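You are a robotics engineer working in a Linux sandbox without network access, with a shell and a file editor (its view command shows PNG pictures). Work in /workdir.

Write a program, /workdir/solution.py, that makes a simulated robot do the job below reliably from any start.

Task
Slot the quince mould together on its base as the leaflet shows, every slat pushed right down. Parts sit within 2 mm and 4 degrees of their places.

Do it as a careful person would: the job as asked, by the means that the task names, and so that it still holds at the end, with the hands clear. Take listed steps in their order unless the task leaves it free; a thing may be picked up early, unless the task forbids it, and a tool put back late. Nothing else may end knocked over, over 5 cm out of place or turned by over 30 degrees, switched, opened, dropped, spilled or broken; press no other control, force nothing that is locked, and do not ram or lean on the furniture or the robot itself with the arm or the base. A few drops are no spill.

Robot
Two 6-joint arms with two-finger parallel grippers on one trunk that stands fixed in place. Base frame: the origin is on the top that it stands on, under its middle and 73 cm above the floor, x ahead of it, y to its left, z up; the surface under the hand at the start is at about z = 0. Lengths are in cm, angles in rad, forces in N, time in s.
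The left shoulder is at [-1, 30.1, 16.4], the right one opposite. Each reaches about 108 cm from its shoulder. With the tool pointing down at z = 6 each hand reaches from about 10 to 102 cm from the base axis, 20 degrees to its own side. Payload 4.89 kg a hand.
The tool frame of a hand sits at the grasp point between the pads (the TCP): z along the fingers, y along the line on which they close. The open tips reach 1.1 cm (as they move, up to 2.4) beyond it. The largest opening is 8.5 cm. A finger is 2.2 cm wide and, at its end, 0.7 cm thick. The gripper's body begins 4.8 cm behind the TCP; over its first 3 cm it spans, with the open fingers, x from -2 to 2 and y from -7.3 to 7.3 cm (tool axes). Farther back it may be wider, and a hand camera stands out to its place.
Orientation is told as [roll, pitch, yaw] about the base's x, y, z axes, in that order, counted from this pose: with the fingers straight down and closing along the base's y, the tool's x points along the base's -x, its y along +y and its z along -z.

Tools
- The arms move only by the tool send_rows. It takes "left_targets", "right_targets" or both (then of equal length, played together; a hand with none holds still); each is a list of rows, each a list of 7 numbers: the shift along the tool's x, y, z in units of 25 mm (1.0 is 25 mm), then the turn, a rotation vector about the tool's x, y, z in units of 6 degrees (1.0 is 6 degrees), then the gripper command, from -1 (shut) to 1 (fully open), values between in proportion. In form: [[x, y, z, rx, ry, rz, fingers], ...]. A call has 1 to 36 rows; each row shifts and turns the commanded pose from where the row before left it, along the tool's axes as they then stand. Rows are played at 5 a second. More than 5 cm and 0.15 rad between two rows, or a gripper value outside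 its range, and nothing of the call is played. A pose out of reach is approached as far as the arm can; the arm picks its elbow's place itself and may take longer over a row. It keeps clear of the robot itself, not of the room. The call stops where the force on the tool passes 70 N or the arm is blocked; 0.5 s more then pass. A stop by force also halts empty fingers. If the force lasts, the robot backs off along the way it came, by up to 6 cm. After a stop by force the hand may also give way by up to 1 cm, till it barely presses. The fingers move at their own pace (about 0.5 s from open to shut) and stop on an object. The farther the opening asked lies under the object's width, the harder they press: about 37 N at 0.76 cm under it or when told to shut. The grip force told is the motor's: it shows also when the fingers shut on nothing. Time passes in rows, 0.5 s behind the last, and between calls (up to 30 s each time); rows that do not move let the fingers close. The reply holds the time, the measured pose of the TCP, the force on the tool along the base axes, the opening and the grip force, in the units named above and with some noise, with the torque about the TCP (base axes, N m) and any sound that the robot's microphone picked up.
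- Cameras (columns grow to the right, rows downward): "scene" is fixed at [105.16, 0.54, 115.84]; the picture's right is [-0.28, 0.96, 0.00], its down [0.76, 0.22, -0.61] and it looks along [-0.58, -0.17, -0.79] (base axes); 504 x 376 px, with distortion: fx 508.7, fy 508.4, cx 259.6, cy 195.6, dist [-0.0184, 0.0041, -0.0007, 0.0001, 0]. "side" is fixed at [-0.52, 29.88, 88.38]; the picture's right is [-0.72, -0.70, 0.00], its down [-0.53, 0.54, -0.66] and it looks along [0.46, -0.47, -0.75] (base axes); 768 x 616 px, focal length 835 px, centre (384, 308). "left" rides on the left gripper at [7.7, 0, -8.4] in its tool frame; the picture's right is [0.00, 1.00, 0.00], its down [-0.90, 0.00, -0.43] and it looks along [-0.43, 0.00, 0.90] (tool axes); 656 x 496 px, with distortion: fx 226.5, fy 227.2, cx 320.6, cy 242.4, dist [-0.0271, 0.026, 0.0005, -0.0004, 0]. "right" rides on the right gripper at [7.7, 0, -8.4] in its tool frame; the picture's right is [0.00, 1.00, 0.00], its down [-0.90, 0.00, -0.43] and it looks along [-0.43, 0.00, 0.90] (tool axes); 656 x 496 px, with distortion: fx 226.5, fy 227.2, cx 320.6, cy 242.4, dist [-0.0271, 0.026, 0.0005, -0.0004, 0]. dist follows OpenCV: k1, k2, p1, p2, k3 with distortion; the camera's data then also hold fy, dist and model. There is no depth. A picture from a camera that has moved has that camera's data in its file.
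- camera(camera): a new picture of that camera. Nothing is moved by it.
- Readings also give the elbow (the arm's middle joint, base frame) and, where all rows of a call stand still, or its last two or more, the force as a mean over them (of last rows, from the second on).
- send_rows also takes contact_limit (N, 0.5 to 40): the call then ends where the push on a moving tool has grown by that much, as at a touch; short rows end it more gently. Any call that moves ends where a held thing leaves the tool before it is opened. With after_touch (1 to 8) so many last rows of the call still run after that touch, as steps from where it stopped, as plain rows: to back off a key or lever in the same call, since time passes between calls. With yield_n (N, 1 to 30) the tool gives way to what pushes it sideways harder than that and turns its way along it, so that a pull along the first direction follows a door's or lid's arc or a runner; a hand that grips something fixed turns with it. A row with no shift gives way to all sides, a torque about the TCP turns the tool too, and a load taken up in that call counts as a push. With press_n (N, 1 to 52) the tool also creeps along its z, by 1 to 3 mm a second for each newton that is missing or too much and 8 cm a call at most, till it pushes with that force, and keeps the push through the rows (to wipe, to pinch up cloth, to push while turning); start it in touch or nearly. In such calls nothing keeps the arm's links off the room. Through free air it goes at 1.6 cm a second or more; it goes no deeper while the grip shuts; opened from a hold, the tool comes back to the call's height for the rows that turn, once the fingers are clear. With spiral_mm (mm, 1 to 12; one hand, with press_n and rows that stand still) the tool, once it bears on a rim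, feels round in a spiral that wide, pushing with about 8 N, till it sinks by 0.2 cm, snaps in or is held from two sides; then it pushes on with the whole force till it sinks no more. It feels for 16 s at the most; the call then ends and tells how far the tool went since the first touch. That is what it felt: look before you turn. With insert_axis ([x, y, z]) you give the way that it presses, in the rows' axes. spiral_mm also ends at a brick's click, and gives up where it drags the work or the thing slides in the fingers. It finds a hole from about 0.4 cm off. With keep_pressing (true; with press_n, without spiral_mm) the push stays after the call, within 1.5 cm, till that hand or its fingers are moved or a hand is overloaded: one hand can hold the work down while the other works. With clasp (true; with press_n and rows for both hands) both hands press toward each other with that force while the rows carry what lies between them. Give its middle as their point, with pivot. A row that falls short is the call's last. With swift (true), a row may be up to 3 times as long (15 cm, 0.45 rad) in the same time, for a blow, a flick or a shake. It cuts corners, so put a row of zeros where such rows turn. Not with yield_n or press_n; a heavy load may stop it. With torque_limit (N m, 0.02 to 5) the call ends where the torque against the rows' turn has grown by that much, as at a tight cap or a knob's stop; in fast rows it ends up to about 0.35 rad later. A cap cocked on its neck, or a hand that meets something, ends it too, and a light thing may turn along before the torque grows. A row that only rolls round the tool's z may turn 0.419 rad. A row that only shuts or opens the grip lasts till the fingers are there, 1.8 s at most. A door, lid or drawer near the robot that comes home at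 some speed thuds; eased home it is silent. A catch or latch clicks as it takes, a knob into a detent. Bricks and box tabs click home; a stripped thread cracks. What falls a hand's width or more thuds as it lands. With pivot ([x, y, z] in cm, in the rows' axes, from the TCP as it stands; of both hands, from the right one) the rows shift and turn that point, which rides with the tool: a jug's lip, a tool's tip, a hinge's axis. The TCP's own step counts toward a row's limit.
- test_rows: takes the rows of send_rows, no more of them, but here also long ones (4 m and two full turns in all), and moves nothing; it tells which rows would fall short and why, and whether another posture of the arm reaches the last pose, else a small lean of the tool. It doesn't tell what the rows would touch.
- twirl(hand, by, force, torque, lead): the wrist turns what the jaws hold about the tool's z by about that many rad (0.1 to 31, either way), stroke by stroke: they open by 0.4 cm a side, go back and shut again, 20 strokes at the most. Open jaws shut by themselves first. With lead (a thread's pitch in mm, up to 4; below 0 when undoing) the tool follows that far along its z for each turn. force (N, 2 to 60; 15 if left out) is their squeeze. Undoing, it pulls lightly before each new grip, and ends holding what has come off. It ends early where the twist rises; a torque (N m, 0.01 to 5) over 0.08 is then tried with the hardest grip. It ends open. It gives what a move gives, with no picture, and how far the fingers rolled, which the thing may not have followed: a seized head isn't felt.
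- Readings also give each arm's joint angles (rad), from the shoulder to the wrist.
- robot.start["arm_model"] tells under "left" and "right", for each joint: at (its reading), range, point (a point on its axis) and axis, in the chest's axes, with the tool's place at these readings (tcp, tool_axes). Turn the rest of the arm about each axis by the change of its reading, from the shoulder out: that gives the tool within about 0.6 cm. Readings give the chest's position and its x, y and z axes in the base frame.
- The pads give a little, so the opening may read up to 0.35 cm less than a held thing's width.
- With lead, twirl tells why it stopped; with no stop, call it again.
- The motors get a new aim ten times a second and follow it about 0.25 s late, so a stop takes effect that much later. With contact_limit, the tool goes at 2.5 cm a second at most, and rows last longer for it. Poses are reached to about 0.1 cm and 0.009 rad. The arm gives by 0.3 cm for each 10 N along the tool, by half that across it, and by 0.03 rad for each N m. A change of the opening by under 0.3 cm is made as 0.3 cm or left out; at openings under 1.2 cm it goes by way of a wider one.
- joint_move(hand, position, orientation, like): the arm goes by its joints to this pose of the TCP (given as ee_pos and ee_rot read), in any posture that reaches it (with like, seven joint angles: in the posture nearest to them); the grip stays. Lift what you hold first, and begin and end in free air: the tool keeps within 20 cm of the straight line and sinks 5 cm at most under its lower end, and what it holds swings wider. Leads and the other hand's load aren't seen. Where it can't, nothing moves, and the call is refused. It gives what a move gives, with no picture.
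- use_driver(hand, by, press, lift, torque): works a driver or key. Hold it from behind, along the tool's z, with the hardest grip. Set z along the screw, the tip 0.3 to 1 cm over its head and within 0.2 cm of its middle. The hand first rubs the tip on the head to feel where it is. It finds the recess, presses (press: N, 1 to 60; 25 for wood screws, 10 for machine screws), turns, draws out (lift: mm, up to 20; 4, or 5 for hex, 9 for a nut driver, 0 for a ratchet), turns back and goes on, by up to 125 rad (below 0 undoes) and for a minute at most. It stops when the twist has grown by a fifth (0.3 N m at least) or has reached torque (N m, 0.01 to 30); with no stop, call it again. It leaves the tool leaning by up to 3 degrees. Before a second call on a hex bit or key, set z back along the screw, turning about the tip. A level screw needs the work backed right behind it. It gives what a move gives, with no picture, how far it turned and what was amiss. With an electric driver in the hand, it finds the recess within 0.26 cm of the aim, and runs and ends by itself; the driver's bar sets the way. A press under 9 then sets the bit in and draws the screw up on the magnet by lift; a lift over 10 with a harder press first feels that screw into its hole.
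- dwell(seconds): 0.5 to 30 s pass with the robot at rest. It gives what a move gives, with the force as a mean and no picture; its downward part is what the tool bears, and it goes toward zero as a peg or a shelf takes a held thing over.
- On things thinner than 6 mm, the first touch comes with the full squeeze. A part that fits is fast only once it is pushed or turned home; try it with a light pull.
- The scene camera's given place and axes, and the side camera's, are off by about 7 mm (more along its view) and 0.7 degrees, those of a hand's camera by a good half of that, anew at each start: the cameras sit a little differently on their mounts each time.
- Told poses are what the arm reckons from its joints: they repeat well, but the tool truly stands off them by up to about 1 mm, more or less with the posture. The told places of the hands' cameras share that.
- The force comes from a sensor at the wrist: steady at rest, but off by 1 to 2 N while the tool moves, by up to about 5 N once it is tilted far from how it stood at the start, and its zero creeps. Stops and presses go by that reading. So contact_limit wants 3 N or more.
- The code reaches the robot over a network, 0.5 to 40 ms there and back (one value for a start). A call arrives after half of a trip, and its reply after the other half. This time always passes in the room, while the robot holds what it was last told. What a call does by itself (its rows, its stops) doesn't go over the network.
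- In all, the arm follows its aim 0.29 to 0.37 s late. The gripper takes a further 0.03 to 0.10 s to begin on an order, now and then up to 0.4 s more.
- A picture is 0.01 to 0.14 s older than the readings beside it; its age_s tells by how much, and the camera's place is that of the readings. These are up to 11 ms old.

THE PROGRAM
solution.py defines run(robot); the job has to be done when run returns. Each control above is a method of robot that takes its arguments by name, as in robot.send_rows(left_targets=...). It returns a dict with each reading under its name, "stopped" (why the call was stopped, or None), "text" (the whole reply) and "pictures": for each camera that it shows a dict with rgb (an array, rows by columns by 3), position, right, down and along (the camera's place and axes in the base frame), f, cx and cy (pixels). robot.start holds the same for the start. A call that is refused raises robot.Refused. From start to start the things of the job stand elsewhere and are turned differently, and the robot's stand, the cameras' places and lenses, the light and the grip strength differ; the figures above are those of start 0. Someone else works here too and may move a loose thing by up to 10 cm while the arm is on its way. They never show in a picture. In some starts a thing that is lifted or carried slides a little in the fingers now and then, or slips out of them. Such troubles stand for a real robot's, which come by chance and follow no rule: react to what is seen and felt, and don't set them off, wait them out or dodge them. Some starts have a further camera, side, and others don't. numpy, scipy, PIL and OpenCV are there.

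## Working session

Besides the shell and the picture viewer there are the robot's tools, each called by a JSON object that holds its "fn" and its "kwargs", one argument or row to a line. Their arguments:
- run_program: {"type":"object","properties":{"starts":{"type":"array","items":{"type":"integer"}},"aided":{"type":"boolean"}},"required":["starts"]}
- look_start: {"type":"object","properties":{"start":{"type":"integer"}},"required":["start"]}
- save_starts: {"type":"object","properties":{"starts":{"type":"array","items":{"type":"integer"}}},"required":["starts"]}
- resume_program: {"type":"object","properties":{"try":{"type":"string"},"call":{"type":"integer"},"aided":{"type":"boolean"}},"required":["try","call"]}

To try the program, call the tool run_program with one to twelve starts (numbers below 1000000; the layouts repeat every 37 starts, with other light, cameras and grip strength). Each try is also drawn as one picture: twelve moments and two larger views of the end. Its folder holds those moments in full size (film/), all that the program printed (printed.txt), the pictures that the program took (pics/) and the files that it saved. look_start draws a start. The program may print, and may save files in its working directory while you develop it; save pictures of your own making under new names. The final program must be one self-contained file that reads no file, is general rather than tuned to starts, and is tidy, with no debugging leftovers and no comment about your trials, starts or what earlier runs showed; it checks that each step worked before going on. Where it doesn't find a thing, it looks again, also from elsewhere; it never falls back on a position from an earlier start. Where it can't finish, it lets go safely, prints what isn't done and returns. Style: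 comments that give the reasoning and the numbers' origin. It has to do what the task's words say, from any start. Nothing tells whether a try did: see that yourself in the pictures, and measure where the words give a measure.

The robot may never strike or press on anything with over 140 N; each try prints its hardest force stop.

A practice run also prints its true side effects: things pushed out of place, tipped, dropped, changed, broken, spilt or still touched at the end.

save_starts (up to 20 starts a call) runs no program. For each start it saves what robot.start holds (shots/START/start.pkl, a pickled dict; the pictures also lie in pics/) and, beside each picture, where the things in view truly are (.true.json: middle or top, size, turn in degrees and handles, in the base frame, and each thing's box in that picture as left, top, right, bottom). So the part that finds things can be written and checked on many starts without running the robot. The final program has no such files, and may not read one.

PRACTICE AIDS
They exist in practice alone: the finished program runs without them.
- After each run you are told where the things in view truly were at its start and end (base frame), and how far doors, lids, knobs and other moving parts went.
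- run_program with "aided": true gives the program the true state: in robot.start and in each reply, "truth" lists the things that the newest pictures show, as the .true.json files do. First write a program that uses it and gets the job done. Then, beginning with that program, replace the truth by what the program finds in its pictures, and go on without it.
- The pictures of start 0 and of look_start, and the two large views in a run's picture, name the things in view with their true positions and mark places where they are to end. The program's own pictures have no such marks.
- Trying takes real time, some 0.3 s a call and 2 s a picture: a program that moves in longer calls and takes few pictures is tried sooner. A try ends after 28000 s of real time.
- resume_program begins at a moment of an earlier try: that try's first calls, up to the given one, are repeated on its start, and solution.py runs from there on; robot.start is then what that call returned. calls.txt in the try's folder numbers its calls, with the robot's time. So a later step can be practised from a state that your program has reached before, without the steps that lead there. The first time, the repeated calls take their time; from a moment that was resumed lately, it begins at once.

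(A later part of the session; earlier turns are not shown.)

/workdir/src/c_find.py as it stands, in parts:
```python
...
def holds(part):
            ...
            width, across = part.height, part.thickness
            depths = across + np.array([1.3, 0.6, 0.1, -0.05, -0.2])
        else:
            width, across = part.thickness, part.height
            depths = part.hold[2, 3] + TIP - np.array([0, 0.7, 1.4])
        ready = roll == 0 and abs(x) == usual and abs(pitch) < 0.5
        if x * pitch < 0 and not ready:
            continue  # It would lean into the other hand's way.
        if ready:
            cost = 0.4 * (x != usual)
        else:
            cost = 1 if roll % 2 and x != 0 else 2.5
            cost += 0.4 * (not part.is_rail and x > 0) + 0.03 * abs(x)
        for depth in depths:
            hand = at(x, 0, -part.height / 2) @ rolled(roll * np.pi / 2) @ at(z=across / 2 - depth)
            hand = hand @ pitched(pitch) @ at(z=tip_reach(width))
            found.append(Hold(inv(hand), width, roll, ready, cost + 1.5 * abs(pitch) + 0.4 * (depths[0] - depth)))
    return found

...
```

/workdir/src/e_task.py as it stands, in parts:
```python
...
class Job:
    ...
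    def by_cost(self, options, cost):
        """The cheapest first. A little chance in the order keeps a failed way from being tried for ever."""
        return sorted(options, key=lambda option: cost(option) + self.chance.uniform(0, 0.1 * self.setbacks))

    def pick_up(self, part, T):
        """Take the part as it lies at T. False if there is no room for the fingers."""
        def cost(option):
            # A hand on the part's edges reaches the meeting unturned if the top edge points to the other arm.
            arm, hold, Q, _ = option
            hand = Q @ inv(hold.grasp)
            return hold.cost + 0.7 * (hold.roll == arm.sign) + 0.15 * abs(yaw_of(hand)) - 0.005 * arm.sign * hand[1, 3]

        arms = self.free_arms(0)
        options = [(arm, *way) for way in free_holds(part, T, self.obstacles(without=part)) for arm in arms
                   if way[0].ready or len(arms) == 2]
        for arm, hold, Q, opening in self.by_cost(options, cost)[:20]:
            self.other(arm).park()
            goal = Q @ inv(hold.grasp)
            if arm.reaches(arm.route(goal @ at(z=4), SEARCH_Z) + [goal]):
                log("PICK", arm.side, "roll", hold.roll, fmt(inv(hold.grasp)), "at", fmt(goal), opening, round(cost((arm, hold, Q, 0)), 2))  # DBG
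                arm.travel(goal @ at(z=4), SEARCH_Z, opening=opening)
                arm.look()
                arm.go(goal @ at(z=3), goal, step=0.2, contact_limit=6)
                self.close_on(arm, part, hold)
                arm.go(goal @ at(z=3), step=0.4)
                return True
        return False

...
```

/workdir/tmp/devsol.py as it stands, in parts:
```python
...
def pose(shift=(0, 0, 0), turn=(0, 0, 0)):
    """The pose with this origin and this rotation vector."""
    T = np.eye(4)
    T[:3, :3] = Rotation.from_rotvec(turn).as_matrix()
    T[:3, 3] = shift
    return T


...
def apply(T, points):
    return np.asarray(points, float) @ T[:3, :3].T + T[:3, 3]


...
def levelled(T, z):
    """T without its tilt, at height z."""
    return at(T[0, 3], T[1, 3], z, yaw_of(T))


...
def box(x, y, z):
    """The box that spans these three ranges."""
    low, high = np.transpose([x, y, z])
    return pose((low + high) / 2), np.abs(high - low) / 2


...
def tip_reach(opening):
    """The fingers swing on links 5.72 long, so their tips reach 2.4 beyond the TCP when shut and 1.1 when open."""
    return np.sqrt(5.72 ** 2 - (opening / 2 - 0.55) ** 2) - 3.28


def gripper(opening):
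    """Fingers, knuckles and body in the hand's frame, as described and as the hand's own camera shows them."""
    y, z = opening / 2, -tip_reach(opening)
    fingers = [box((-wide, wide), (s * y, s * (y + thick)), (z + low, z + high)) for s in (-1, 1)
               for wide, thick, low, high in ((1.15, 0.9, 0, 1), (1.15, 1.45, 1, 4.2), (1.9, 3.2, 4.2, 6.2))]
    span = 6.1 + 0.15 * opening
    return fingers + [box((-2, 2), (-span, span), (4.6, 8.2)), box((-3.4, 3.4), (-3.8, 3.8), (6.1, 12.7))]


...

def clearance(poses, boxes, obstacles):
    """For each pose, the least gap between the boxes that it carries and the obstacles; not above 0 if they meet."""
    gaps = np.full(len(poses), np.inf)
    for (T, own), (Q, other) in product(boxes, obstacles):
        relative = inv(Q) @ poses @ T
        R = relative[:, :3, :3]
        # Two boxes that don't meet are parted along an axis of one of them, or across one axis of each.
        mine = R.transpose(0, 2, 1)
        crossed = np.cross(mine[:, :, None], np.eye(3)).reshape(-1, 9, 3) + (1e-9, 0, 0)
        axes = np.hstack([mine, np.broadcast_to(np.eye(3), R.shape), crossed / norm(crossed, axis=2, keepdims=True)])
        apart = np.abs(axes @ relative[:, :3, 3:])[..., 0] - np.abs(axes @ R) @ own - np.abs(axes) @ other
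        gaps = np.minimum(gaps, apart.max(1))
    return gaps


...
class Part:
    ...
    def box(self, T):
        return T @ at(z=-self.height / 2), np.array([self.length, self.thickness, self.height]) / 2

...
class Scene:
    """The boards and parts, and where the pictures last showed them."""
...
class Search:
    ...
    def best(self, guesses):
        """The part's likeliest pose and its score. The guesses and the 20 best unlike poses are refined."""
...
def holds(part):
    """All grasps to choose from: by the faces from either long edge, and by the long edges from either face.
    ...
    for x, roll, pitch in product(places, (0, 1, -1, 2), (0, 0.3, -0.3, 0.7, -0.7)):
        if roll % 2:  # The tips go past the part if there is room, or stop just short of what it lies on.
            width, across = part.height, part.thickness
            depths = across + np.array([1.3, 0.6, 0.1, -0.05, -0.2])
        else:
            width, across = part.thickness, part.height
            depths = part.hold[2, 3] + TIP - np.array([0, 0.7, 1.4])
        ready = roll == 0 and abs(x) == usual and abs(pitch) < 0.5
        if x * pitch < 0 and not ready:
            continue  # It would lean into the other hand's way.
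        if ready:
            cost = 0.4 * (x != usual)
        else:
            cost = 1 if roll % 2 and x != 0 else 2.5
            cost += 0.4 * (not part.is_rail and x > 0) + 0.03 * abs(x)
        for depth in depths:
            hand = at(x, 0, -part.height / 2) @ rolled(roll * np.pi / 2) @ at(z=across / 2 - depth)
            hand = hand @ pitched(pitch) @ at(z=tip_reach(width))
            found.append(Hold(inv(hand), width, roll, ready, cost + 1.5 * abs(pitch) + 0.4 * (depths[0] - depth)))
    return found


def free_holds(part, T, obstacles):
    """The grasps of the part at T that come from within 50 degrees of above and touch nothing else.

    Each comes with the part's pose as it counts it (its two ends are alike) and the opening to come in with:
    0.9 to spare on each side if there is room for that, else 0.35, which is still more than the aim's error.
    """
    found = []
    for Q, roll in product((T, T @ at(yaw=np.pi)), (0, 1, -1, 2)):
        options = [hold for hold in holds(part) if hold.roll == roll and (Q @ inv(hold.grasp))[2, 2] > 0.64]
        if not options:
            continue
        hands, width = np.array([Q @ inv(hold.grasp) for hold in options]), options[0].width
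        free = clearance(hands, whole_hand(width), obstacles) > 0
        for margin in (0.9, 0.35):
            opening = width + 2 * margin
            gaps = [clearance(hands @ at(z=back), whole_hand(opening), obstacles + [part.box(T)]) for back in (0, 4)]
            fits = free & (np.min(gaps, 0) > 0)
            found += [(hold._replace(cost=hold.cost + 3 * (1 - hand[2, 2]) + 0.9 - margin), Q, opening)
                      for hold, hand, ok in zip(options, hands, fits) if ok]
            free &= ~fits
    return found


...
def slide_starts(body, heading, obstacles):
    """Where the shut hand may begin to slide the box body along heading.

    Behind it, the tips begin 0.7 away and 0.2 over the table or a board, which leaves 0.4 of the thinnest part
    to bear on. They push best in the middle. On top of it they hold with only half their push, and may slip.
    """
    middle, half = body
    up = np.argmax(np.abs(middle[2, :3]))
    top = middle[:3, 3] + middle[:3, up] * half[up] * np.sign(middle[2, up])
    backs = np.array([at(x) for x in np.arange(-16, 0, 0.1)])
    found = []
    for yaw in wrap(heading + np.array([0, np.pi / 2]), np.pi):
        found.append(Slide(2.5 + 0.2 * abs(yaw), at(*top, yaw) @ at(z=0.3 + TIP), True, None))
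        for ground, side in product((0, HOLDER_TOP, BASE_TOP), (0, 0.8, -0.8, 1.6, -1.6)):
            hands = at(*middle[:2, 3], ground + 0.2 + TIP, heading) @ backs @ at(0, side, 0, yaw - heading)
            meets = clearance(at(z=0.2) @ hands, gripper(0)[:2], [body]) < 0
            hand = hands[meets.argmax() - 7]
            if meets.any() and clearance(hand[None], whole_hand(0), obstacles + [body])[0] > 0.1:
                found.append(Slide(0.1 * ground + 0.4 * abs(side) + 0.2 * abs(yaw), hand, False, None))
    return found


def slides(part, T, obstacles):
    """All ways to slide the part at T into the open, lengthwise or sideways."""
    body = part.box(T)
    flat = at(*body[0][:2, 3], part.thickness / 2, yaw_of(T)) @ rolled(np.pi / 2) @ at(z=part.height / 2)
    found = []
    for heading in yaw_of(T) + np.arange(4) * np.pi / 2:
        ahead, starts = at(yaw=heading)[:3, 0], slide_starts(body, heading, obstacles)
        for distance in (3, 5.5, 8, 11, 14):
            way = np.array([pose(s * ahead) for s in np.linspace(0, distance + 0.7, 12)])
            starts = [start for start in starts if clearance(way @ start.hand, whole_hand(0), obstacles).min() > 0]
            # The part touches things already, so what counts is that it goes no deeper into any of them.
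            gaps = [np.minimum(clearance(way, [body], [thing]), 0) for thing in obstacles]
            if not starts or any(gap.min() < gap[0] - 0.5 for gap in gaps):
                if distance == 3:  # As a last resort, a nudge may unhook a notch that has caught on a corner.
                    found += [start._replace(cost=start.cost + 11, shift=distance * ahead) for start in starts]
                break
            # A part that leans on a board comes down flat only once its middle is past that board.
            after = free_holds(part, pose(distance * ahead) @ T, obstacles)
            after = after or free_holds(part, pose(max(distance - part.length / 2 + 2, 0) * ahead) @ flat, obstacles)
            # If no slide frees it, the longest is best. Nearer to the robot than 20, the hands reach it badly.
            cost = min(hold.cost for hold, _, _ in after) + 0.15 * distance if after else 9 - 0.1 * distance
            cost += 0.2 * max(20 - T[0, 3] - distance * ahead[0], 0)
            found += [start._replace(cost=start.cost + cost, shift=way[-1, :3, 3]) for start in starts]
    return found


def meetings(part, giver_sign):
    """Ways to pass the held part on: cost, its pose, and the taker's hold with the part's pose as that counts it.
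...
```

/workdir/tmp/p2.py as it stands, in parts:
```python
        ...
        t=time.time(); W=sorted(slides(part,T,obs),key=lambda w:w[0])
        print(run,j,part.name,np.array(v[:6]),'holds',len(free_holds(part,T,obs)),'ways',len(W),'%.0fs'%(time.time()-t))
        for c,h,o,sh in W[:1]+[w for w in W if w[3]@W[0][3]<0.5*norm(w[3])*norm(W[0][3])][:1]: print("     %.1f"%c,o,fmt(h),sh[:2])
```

{"fn": "run_program", "kwargs": {
  "starts": [74],
  "aided": true
}}

```text
start 74: the program ran to its end; ended at 21 s after 608 calls; force stops 0; side effects: none; picture: runs/037_start74/film.png
truly, at the start (base frame, cm): mould base middle [35.1, -8.9, 1.3], turned -87.0 degrees; side rail middle [32.6, 21.2, 3.4], turned 0.0 degrees; middle rail middle [32.6, 16.4, 3.4], turned 0.0 degrees; side rail middle [32.6, 11.6, 3.4], turned 0.0 degrees; end slat middle [34.3, -29.6, 3.1], turned 0.0 degrees; thin slat middle [34.4, -34.4, 3.1], turned 0.0 degrees; thin slat middle [34.4, -39.2, 3.1], turned 0.0 degrees; end slat middle [34.4, -44.0, 3.1], turned 0.0 degrees; mould leaflet middle [55.5, -10.0, 13.3], turned -90.0 degrees; slat holder middle [34.4, -36.8, 0.9], turned -90.0 degrees; rail holder middle [32.6, 16.4, 0.9], turned -90.0 degrees
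truly, at the end (base frame, cm): mould base middle [35.1, -8.9, 1.3], turned -87.0 degrees; side rail middle [32.6, 21.2, 3.4], turned 0.0 degrees; middle rail middle [32.6, 16.4, 3.4], turned 0.0 degrees; side rail middle [32.6, 11.6, 3.4], turned 0.0 degrees; end slat middle [34.3, -29.6, 3.1], turned 0.0 degrees; thin slat middle [34.4, -34.4, 3.1], turned 0.0 degrees; thin slat middle [34.4, -39.2, 3.1], turned 0.0 degrees; end slat middle [34.4, -44.0, 3.1], turned 0.0 degrees
right, lean 0 .15 .3 .5
   -18 b...  ....  ....  ....  ....
   -24 bbbb  bbb.  b...  ....  ....
   -30 bbbb  bbbb  bbb.  b...  ....
   -36 bbbb  bbbb  bbbb  bb..  b...
   -42 bbbb  bbbb  bbb.  bb..  b...
left, yaws; right at (52.00 -52.00 30.00 | 0.0 0.0 0.0)[  2.99 -39.5   58.71]
   -18 oooo  oooo  o..o  ....  ....
   -24 oooo  oooo  oooo  oooo  ..o.
   -30 oooo  oooo  oooo  oooo  ..o.
   -36 oooo  oooo  oooo  oooo  ..o.
   -42 oooo  oooo  oooo  oooo  ....
left, yaws; right at (52.00 -52.00 48.00 | 0.0 0.0 0.0)[  4.79 -40.49  58.89]
   -18 oooo  oooo  o..o  ....  ....
   -24 oooo  oooo  oooo  oooo  ..o.
   -30 oooo  oooo  oooo  oooo  ..o.
   -36 oooo  oooo  oooo  oooo  ..o.
   -42 oooo  oooo  oooo  oooo  oooo
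left, yaws; right at (42.00 -68.00 30.00 | 0.0 0.0 0.0)[  2.57 -36.2   58.38]
   -18 ...o  ...o  ...o  ...o  ....
   -24 oooo  oooo  oooo  oooo  ..oo
   -30 oooo  oooo  oooo  oooo  oooo
   -36 oooo  oooo  oooo  oooo  oooo
   -42 oooo  oooo  oooo  oooo  oooo
left, yaws; right at (28.00 -78.00 30.00 | 0.0 0.0 0.0)[  4.7 -33.1  57.9]
   -18 ....  ....  ....  ....  ....
   -24 ...o  o.oo  oooo  ..oo  ...o
   -30 oooo  oooo  oooo  oooo  oooo
   -36 oooo  oooo  oooo  oooo  oooo
   -42 oooo  oooo  oooo  oooo  oooo
left, yaws; right at (28.00 -78.00 48.00 | 0.0 0.0 0.0)[  5.2  -35.27  58.41]
   -18 ....  ....  ....  ....  ....
   -24 ...o  o.oo  oooo  ..oo  ...o
   -30 oooo  oooo  oooo  oooo  oooo
   -36 oooo  oooo  oooo  oooo  oooo
   -42 oooo  oooo  oooo  oooo  oooo
```

View /workdir/tmp/a.png

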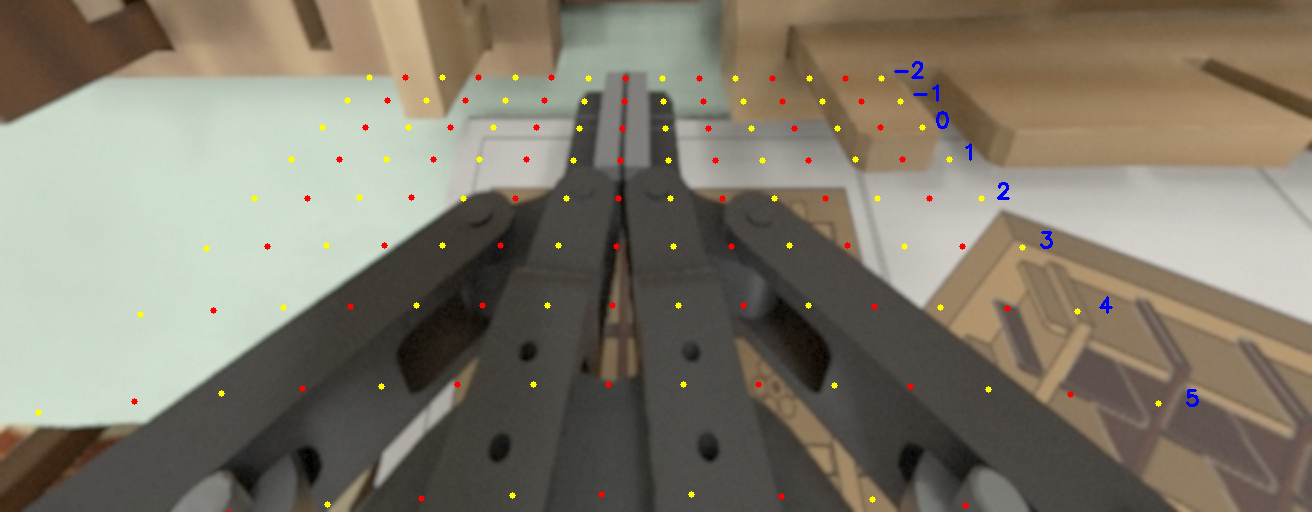

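```bash
cd /workdir && cat > tmp/ed.py <<'E'
import sys; sys.path.insert(0,'tmp'); from sub import sub
sub('a_geom.py','''    fingers = [box((-wide, wide), (s * y, s * (y + thick)), (z + low, z + high)) for s in (-1, 1)
               for wide, thick, low, high in ((1.15, 0.9, 0, 1), (1.15, 1.45, 1, 4.2), (1.9, 3.2, 4.2, 6.2))]
''','''    links = (1.15, 0.9, 0, 1), (1.15, 1.45, 1, 4.2), (1.9, 3.2, 4.2, 6.2), (1.4, 4.8 - 0.2 * opening, 5.2, 7)
    fingers = [box((-wide, wide), (s * y, s * (y + thick)), (z + low, z + high))
               for wide, thick, low, high in links for s in (-1, 1)]
''')
sub('a_geom.py','''def clearance(poses''','''def cramped(hand):
    """How far the hand is inside the space before a shoulder that neither arm can fold into, as test_rows maps it."""
    x, y, _ = apply(hand, (0, 0, 16))
    return max(23.5 - np.hypot(x - 6, abs(y) - 39), 0)


def clearance(poses''')
sub('c_find.py','''        if x * pitch < 0 and not ready:
            continue  # It would lean into the other hand's way.
''','')
sub('c_find.py','''            cost += 0.4 * (not part.is_rail and x > 0) + 0.03 * abs(x)
''','''            cost += 0.4 * (not part.is_rail and x > 0) + 0.03 * abs(x)
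            cost += 0.8 * (x * pitch < 0)  # It leans into the other hand's way.
''')
sub('c_find.py','''hold.cost + 3 * (1 - hand[2, 2]) + 0.9 - margin), Q, opening)''','''hold.cost + 3 * (1 - hand[2, 2]) + cramped(hand) - margin), Q, opening)''')
sub('c_find.py','''            # If no slide frees it, the longest is best. Nearer to the robot than 20, the hands reach it badly.
            cost = min(hold.cost for hold, _, _ in after) + 0.15 * distance if after else 9 - 0.1 * distance
            cost += 0.2 * max(20 - T[0, 3] - distance * ahead[0], 0)
''','''            cost = min(hold.cost for hold, _, _ in after) + 0.15 * distance if after else 8 - 0.1 * distance
            cost += 0.3 * cramped(pose(distance * ahead) @ levelled(T, 0))
''')
sub('c_find.py','gripper(0)[:2]','gripper(0)[:4]')
E
python3 tmp/ed.py; python3 build.py; cat > tmp/m1.py <<'E'
import sys; sys.path.insert(0,'/workdir/tmp')
from devsol import *
sc=Scene()
for part in (sc.rails[0],sc.slats[0],sc.slats[2]):
    H=holds(part); seen=set(); print(part.name,len(H))
    for h in H:
        g=inv(h.grasp); x=round(float(apply(g,(0,0,-tip_reach(h.width)))[0]),1); p=round(float(np.arcsin(g[0,2])),1)
        if h.ready or h.roll==-1 or x*p>=0 or (x,h.roll,p) in seen: continue
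        seen.add((x,h.roll,p)); part.grasp,part.width=h.grasp,h.width
        M=meetings(part,-1); b=min(M,key=lambda m:m[0]) if M else None
        print('  x',x,'roll',h.roll,'pitch',p,'ways',len(M),'best',b and (round(float(b[0]),1),b[2].ready),end=';')
    print()
E
python3 tmp/m1.py
```

```text
middle rail 400
  x -6.2 roll 0 pitch 0.3 ways 390 best (1.2, False);  x -6.2 roll 0 pitch 0.7 ways 300 best (1.7, False);  x -6.2 roll 1 pitch 0.3 ways 204 best (0.8, True);  x -6.2 roll 1 pitch 0.7 ways 150 best (2.8, np.False_);  x -6.2 roll 2 pitch 0.3 ways 390 best (1.2, False);  x -6.2 roll 2 pitch 0.7 ways 300 best (1.7, False);  x 6.2 roll 0 pitch -0.3 ways 36 best (3.5, False);  x 6.2 roll 0 pitch -0.7 ways 108 best (1.7, False);  x 6.2 roll 1 pitch -0.3 ways 192 best (0.8, True);  x 6.2 roll 1 pitch -0.7 ways 36 best (3.2, np.False_);  x 6.2 roll 2 pitch -0.3 ways 36 best (3.5, False);  x 6.2 roll 2 pitch -0.7 ways 108 best (1.7, False);  x -7.3 roll 0 pitch 0.3 ways 432 best (1.2, False);  x -7.3 roll 0 pitch 0.7 ways 264 best (1.3, False);  x -7.3 roll 1 pitch 0.3 ways 240 best (0.3, True);  x -7.3 roll 1 pitch 0.7 ways 156 best (2.8, np.False_);  x -7.3 roll 2 pitch 0.3 ways 432 best (1.2, False);  x -7.3 roll 2 pitch 0.7 ways 264 best (1.3, False);  x 7.3 roll 0 pitch -0.3 ways 180 best (1.5, False);  x 7.3 roll 0 pitch -0.7 ways 48 best (1.7, False);  x 7.3 roll 1 pitch -0.3 ways 216 best (0.3, True);  x 7.3 roll 1 pitch -0.7 ways 0 best None;  x 7.3 roll 2 pitch -0.3 ways 180 best (1.5, False);  x 7.3 roll 2 pitch -0.7 ways 48 best (1.7, False);
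first thin slat 320
  x 2.4 roll 0 pitch -0.7 ways 168 best (1.6, False);  x 2.4 roll 1 pitch -0.3 ways 24 best (3.4, np.False_);  x 2.4 roll 1 pitch -0.7 ways 48 best (3.5, np.False_);  x 2.4 roll 2 pitch -0.3 ways 36 best (2.1, False);  x 2.4 roll 2 pitch -0.7 ways 168 best (1.6, False);  x -2.4 roll 0 pitch 0.7 ways 168 best (1.2, False);  x -2.4 roll 1 pitch 0.3 ways 24 best (3.8, np.False_);  x -2.4 roll 1 pitch 0.7 ways 48 best (3.1, np.False_);  x -2.4 roll 2 pitch 0.3 ways 36 best (2.5, False);  x -2.4 roll 2 pitch 0.7 ways 168 best (1.2, False);  x 3.6 roll 0 pitch -0.3 ways 108 best (1.6, False);  x 3.6 roll 0 pitch -0.7 ways 48 best (2.0, False);  x 3.6 roll 1 pitch -0.3 ways 72 best (1.2, True);  x 3.6 roll 1 pitch -0.7 ways 0 best None;  x 3.6 roll 2 pitch -0.3 ways 108 best (1.6, False);  x 3.6 roll 2 pitch -0.7 ways 48 best (2.0, False);  x -3.6 roll 0 pitch 0.3 ways 132 best (2.0, False);  x -3.6 roll 0 pitch 0.7 ways 48 best (1.6, False);  x -3.6 roll 1 pitch 0.3 ways 84 best (0.8, True);  x -3.6 roll 1 pitch 0.7 ways 0 best None;  x -3.6 roll 2 pitch 0.3 ways 132 best (2.0, False);  x -3.6 roll 2 pitch 0.7 ways 48 best (1.6, False);
first end slat 320
  x 2.4 roll 0 pitch -0.7 ways 180 best (1.6, False);  x 2.4 roll 1 pitch -0.3 ways 24 best (3.4, np.False_);  x 2.4 roll 1 pitch -0.7 ways 48 best (3.5, np.False_);  x 2.4 roll 2 pitch -0.3 ways 36 best (2.1, False);  x 2.4 roll 2 pitch -0.7 ways 180 best (1.6, False);  x -2.4 roll 0 pitch 0.7 ways 180 best (1.2, False);  x -2.4 roll 1 pitch 0.3 ways 24 best (3.8, np.False_);  x -2.4 roll 1 pitch 0.7 ways 48 best (3.1, np.False_);  x -2.4 roll 2 pitch 0.3 ways 36 best (2.5, False);  x -2.4 roll 2 pitch 0.7 ways 180 best (1.2, False);  x 3.6 roll 0 pitch -0.3 ways 108 best (1.6, False);  x 3.6 roll 0 pitch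 -0.7 ways 60 best (2.0, False);  x 3.6 roll 1 pitch -0.3 ways 60 best (1.2, True);  x 3.6 roll 1 pitch -0.7 ways 0 best None;  x 3.6 roll 2 pitch -0.3 ways 108 best (1.6, False);  x 3.6 roll 2 pitch -0.7 ways 60 best (2.0, False);  x -3.6 roll 0 pitch 0.3 ways 132 best (2.0, False);  x -3.6 roll 0 pitch 0.7 ways 60 best (1.6, False);  x -3.6 roll 1 pitch 0.3 ways 72 best (0.8, True);  x -3.6 roll 1 pitch 0.7 ways 0 best None;  x -3.6 roll 2 pitch 0.3 ways 132 best (2.0, False);  x -3.6 roll 2 pitch 0.7 ways 60 best (1.6, False);
```

```bash
cd /workdir && cat > tmp/ed.py <<'E'
import sys; sys.path.insert(0,'tmp'); from sub import sub
sub('c_find.py','''        if ready:
            cost = 0.4 * (x != usual)
''','''        if x * pitch < 0 and abs(pitch) > 0.5:
            continue  # Leaning that far over the part, it would leave no room for the other hand.
        if ready:
            cost = 0.4 * (x != usual)
''')
sub('c_find.py','''            cost += 0.4 * (not part.is_rail and x > 0) + 0.03 * abs(x)
            cost += 0.8 * (x * pitch < 0)  # It leans into the other hand's way.
''','''            cost += 0.4 * (not part.is_rail and x > 0) + 0.03 * abs(x) + (x * pitch < 0) * 3 / max(abs(x), 1)
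''')
sub('e_task.py','''self.by_cost(options, cost)[:20]''','''self.by_cost(options, cost)[:40]''')
E
python3 tmp/ed.py; sed -i "s/'holds',len(free_holds(part,T,obs))/'holds',[(round(h.cost,1),fmt(Q@inv(h.grasp))) for h,Q,_ in sorted(free_holds(part,T,obs),key=lambda f:f[0].cost)[:1]]/; s/n>3/n>4/" tmp/p2.py; python3 tmp/p2.py 036_start74 036_start75 036_start77 2>&1 | sed 's/np.float64//g; s/first thin slat//' | cut -c1-170
```

```text
036_start74 1  [  33.51  -24.68    0.21   91.8     0.7  -179.9 ] holds [] ways 12 5s
     5.4 True (33.51 -24.67 3.21 | 0.0 0.0 -89.9) [-11.7   -0.02]
     7.7 False (24.21 -24.70 2.60 | 0.0 0.0 0.1) [3.7   0.006]
036_start74 2  [ 27.16 -24.61   0.11 -91.2    0.1   -0.5 ] holds [] ways 50 7s
     2.0 False (17.86 -24.53 2.60 | 0.0 0.0 -0.5) [ 3.7   -0.032]
     2.3 False (36.26 -24.69 2.60 | 0.0 0.0 89.5) [-3.7    0.032]
036_start74 3  [ 26.85 -24.57   0.13  91.2   -0.1  179.6 ] holds [] ways 52 8s
     1.2 False (17.55 -24.51 2.60 | 0.0 0.0 -0.4) [ 3.7   -0.026]
     1.5 False (35.95 -24.63 2.60 | 0.0 0.0 89.6) [-3.7    0.026]
036_start74 4  [ 28.95 -24.56   0.1  -90.3    0.4    0.2 ] holds [] ways 28 6s
     5.6 True (28.95 -24.56 3.10 | 0.0 0.0 -89.8) [-3.7   -0.013]
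     7.5 False (19.65 -24.59 2.60 | 0.0 0.0 0.2) [6.2   0.022]
036_start75 2  [  32.86  -29.49    3.68   37.2     0.1  -168.8 ] holds [] ways 66 7s
     2.6 False (42.14 -28.47 4.40 | 0.0 0.0 11.2) [-8.534 -1.69 ]
     3.5 True (32.59 -28.16 8.17 | 0.0 0.0 11.2) [ 0.719 -3.63 ]
036_start75 3  [ 25.31 -32.42   2.03 -89.    -0.6   11.5 ] holds [((3.0), '(23.58 -32.81 4.00 | 1.0 16.6 11.8)')] ways 76 7s
     5.2 False (34.42 -30.57 4.40 | 0.0 0.0 11.5) [-6.076 -1.236]
     5.3 False (22.98 -29.02 4.40 | 0.0 0.0 11.5) [ 0.738 -3.626]
036_start75 4  [  22.42  -33.01    1.6    89.1    11.1  -168.4 ] holds [((8.5), '(20.51 -33.42 2.42 | 0.9 6.1 11.9)')] ways 56 3s
     6.3 False (31.43 -31.16 4.40 | 0.0 0.0 11.6) [-6.073 -1.247]
     10.9 False (21.54 -28.70 2.60 | 0.0 0.0 11.6) [ 0.744 -3.624]
036_start75 5  [  20.14  -33.46    1.36   88.2     8.9  -168.4 ] holds [((4.2), '(22.91 -32.93 3.00 | -1.8 -8.3 -167.9)')] ways 32 2s
     6.2 False (29.25 -31.59 4.40 | 0.0 0.0 11.6) [-3.624 -0.744]
     7.3 False (19.26 -29.15 2.60 | 0.0 0.0 11.6) [ 0.744 -3.624]
036_start77 0  [  36.94  -25.72    1.55 -133.4     0.2     3.5 ] holds [] ways 21 5s
     9.1 True (36.93 -25.51 4.47 | 0.0 0.0 3.5) [-11.678  -0.714]
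     11.2 False (27.66 -26.29 4.40 | 0.0 0.0 3.5) [2.994 0.183]
036_start77 1  [  29.    -25.95    1.44 -130.8     0.2     3.3 ] holds [((6.5), '(25.55 -28.56 3.53 | 49.2 0.2 3.3)')] ways 105 8s
     1.2 False (19.72 -26.49 2.60 | 0.0 0.0 3.3) [3.694 0.213]
     7.2 False (38.28 -25.41 4.40 | 0.0 0.0 3.3) [-6.19  -0.357]
036_start77 2  [  29.54  -26.15    1.42 -129.6    -0.1     3.1 ] holds [] ways 94 8s
     1.2 False (20.25 -26.65 2.60 | 0.0 0.0 3.1) [3.695 0.2  ]
     1.4 False (38.83 -25.65 4.40 | 0.0 0.0 3.1) [-3.695 -0.2  ]
036_start77 3  [  26.41  -25.13    1.01 -117.7     0.      3.2 ] holds [] ways 41 4s
     2.9 False (35.44 -25.43 4.40 | 0.0 0.0 -86.8) [-3.694 -0.207]
     11.0 False (26.64 -29.32 2.60 | 0.0 0.0 3.2) [-0.167  2.995]
```

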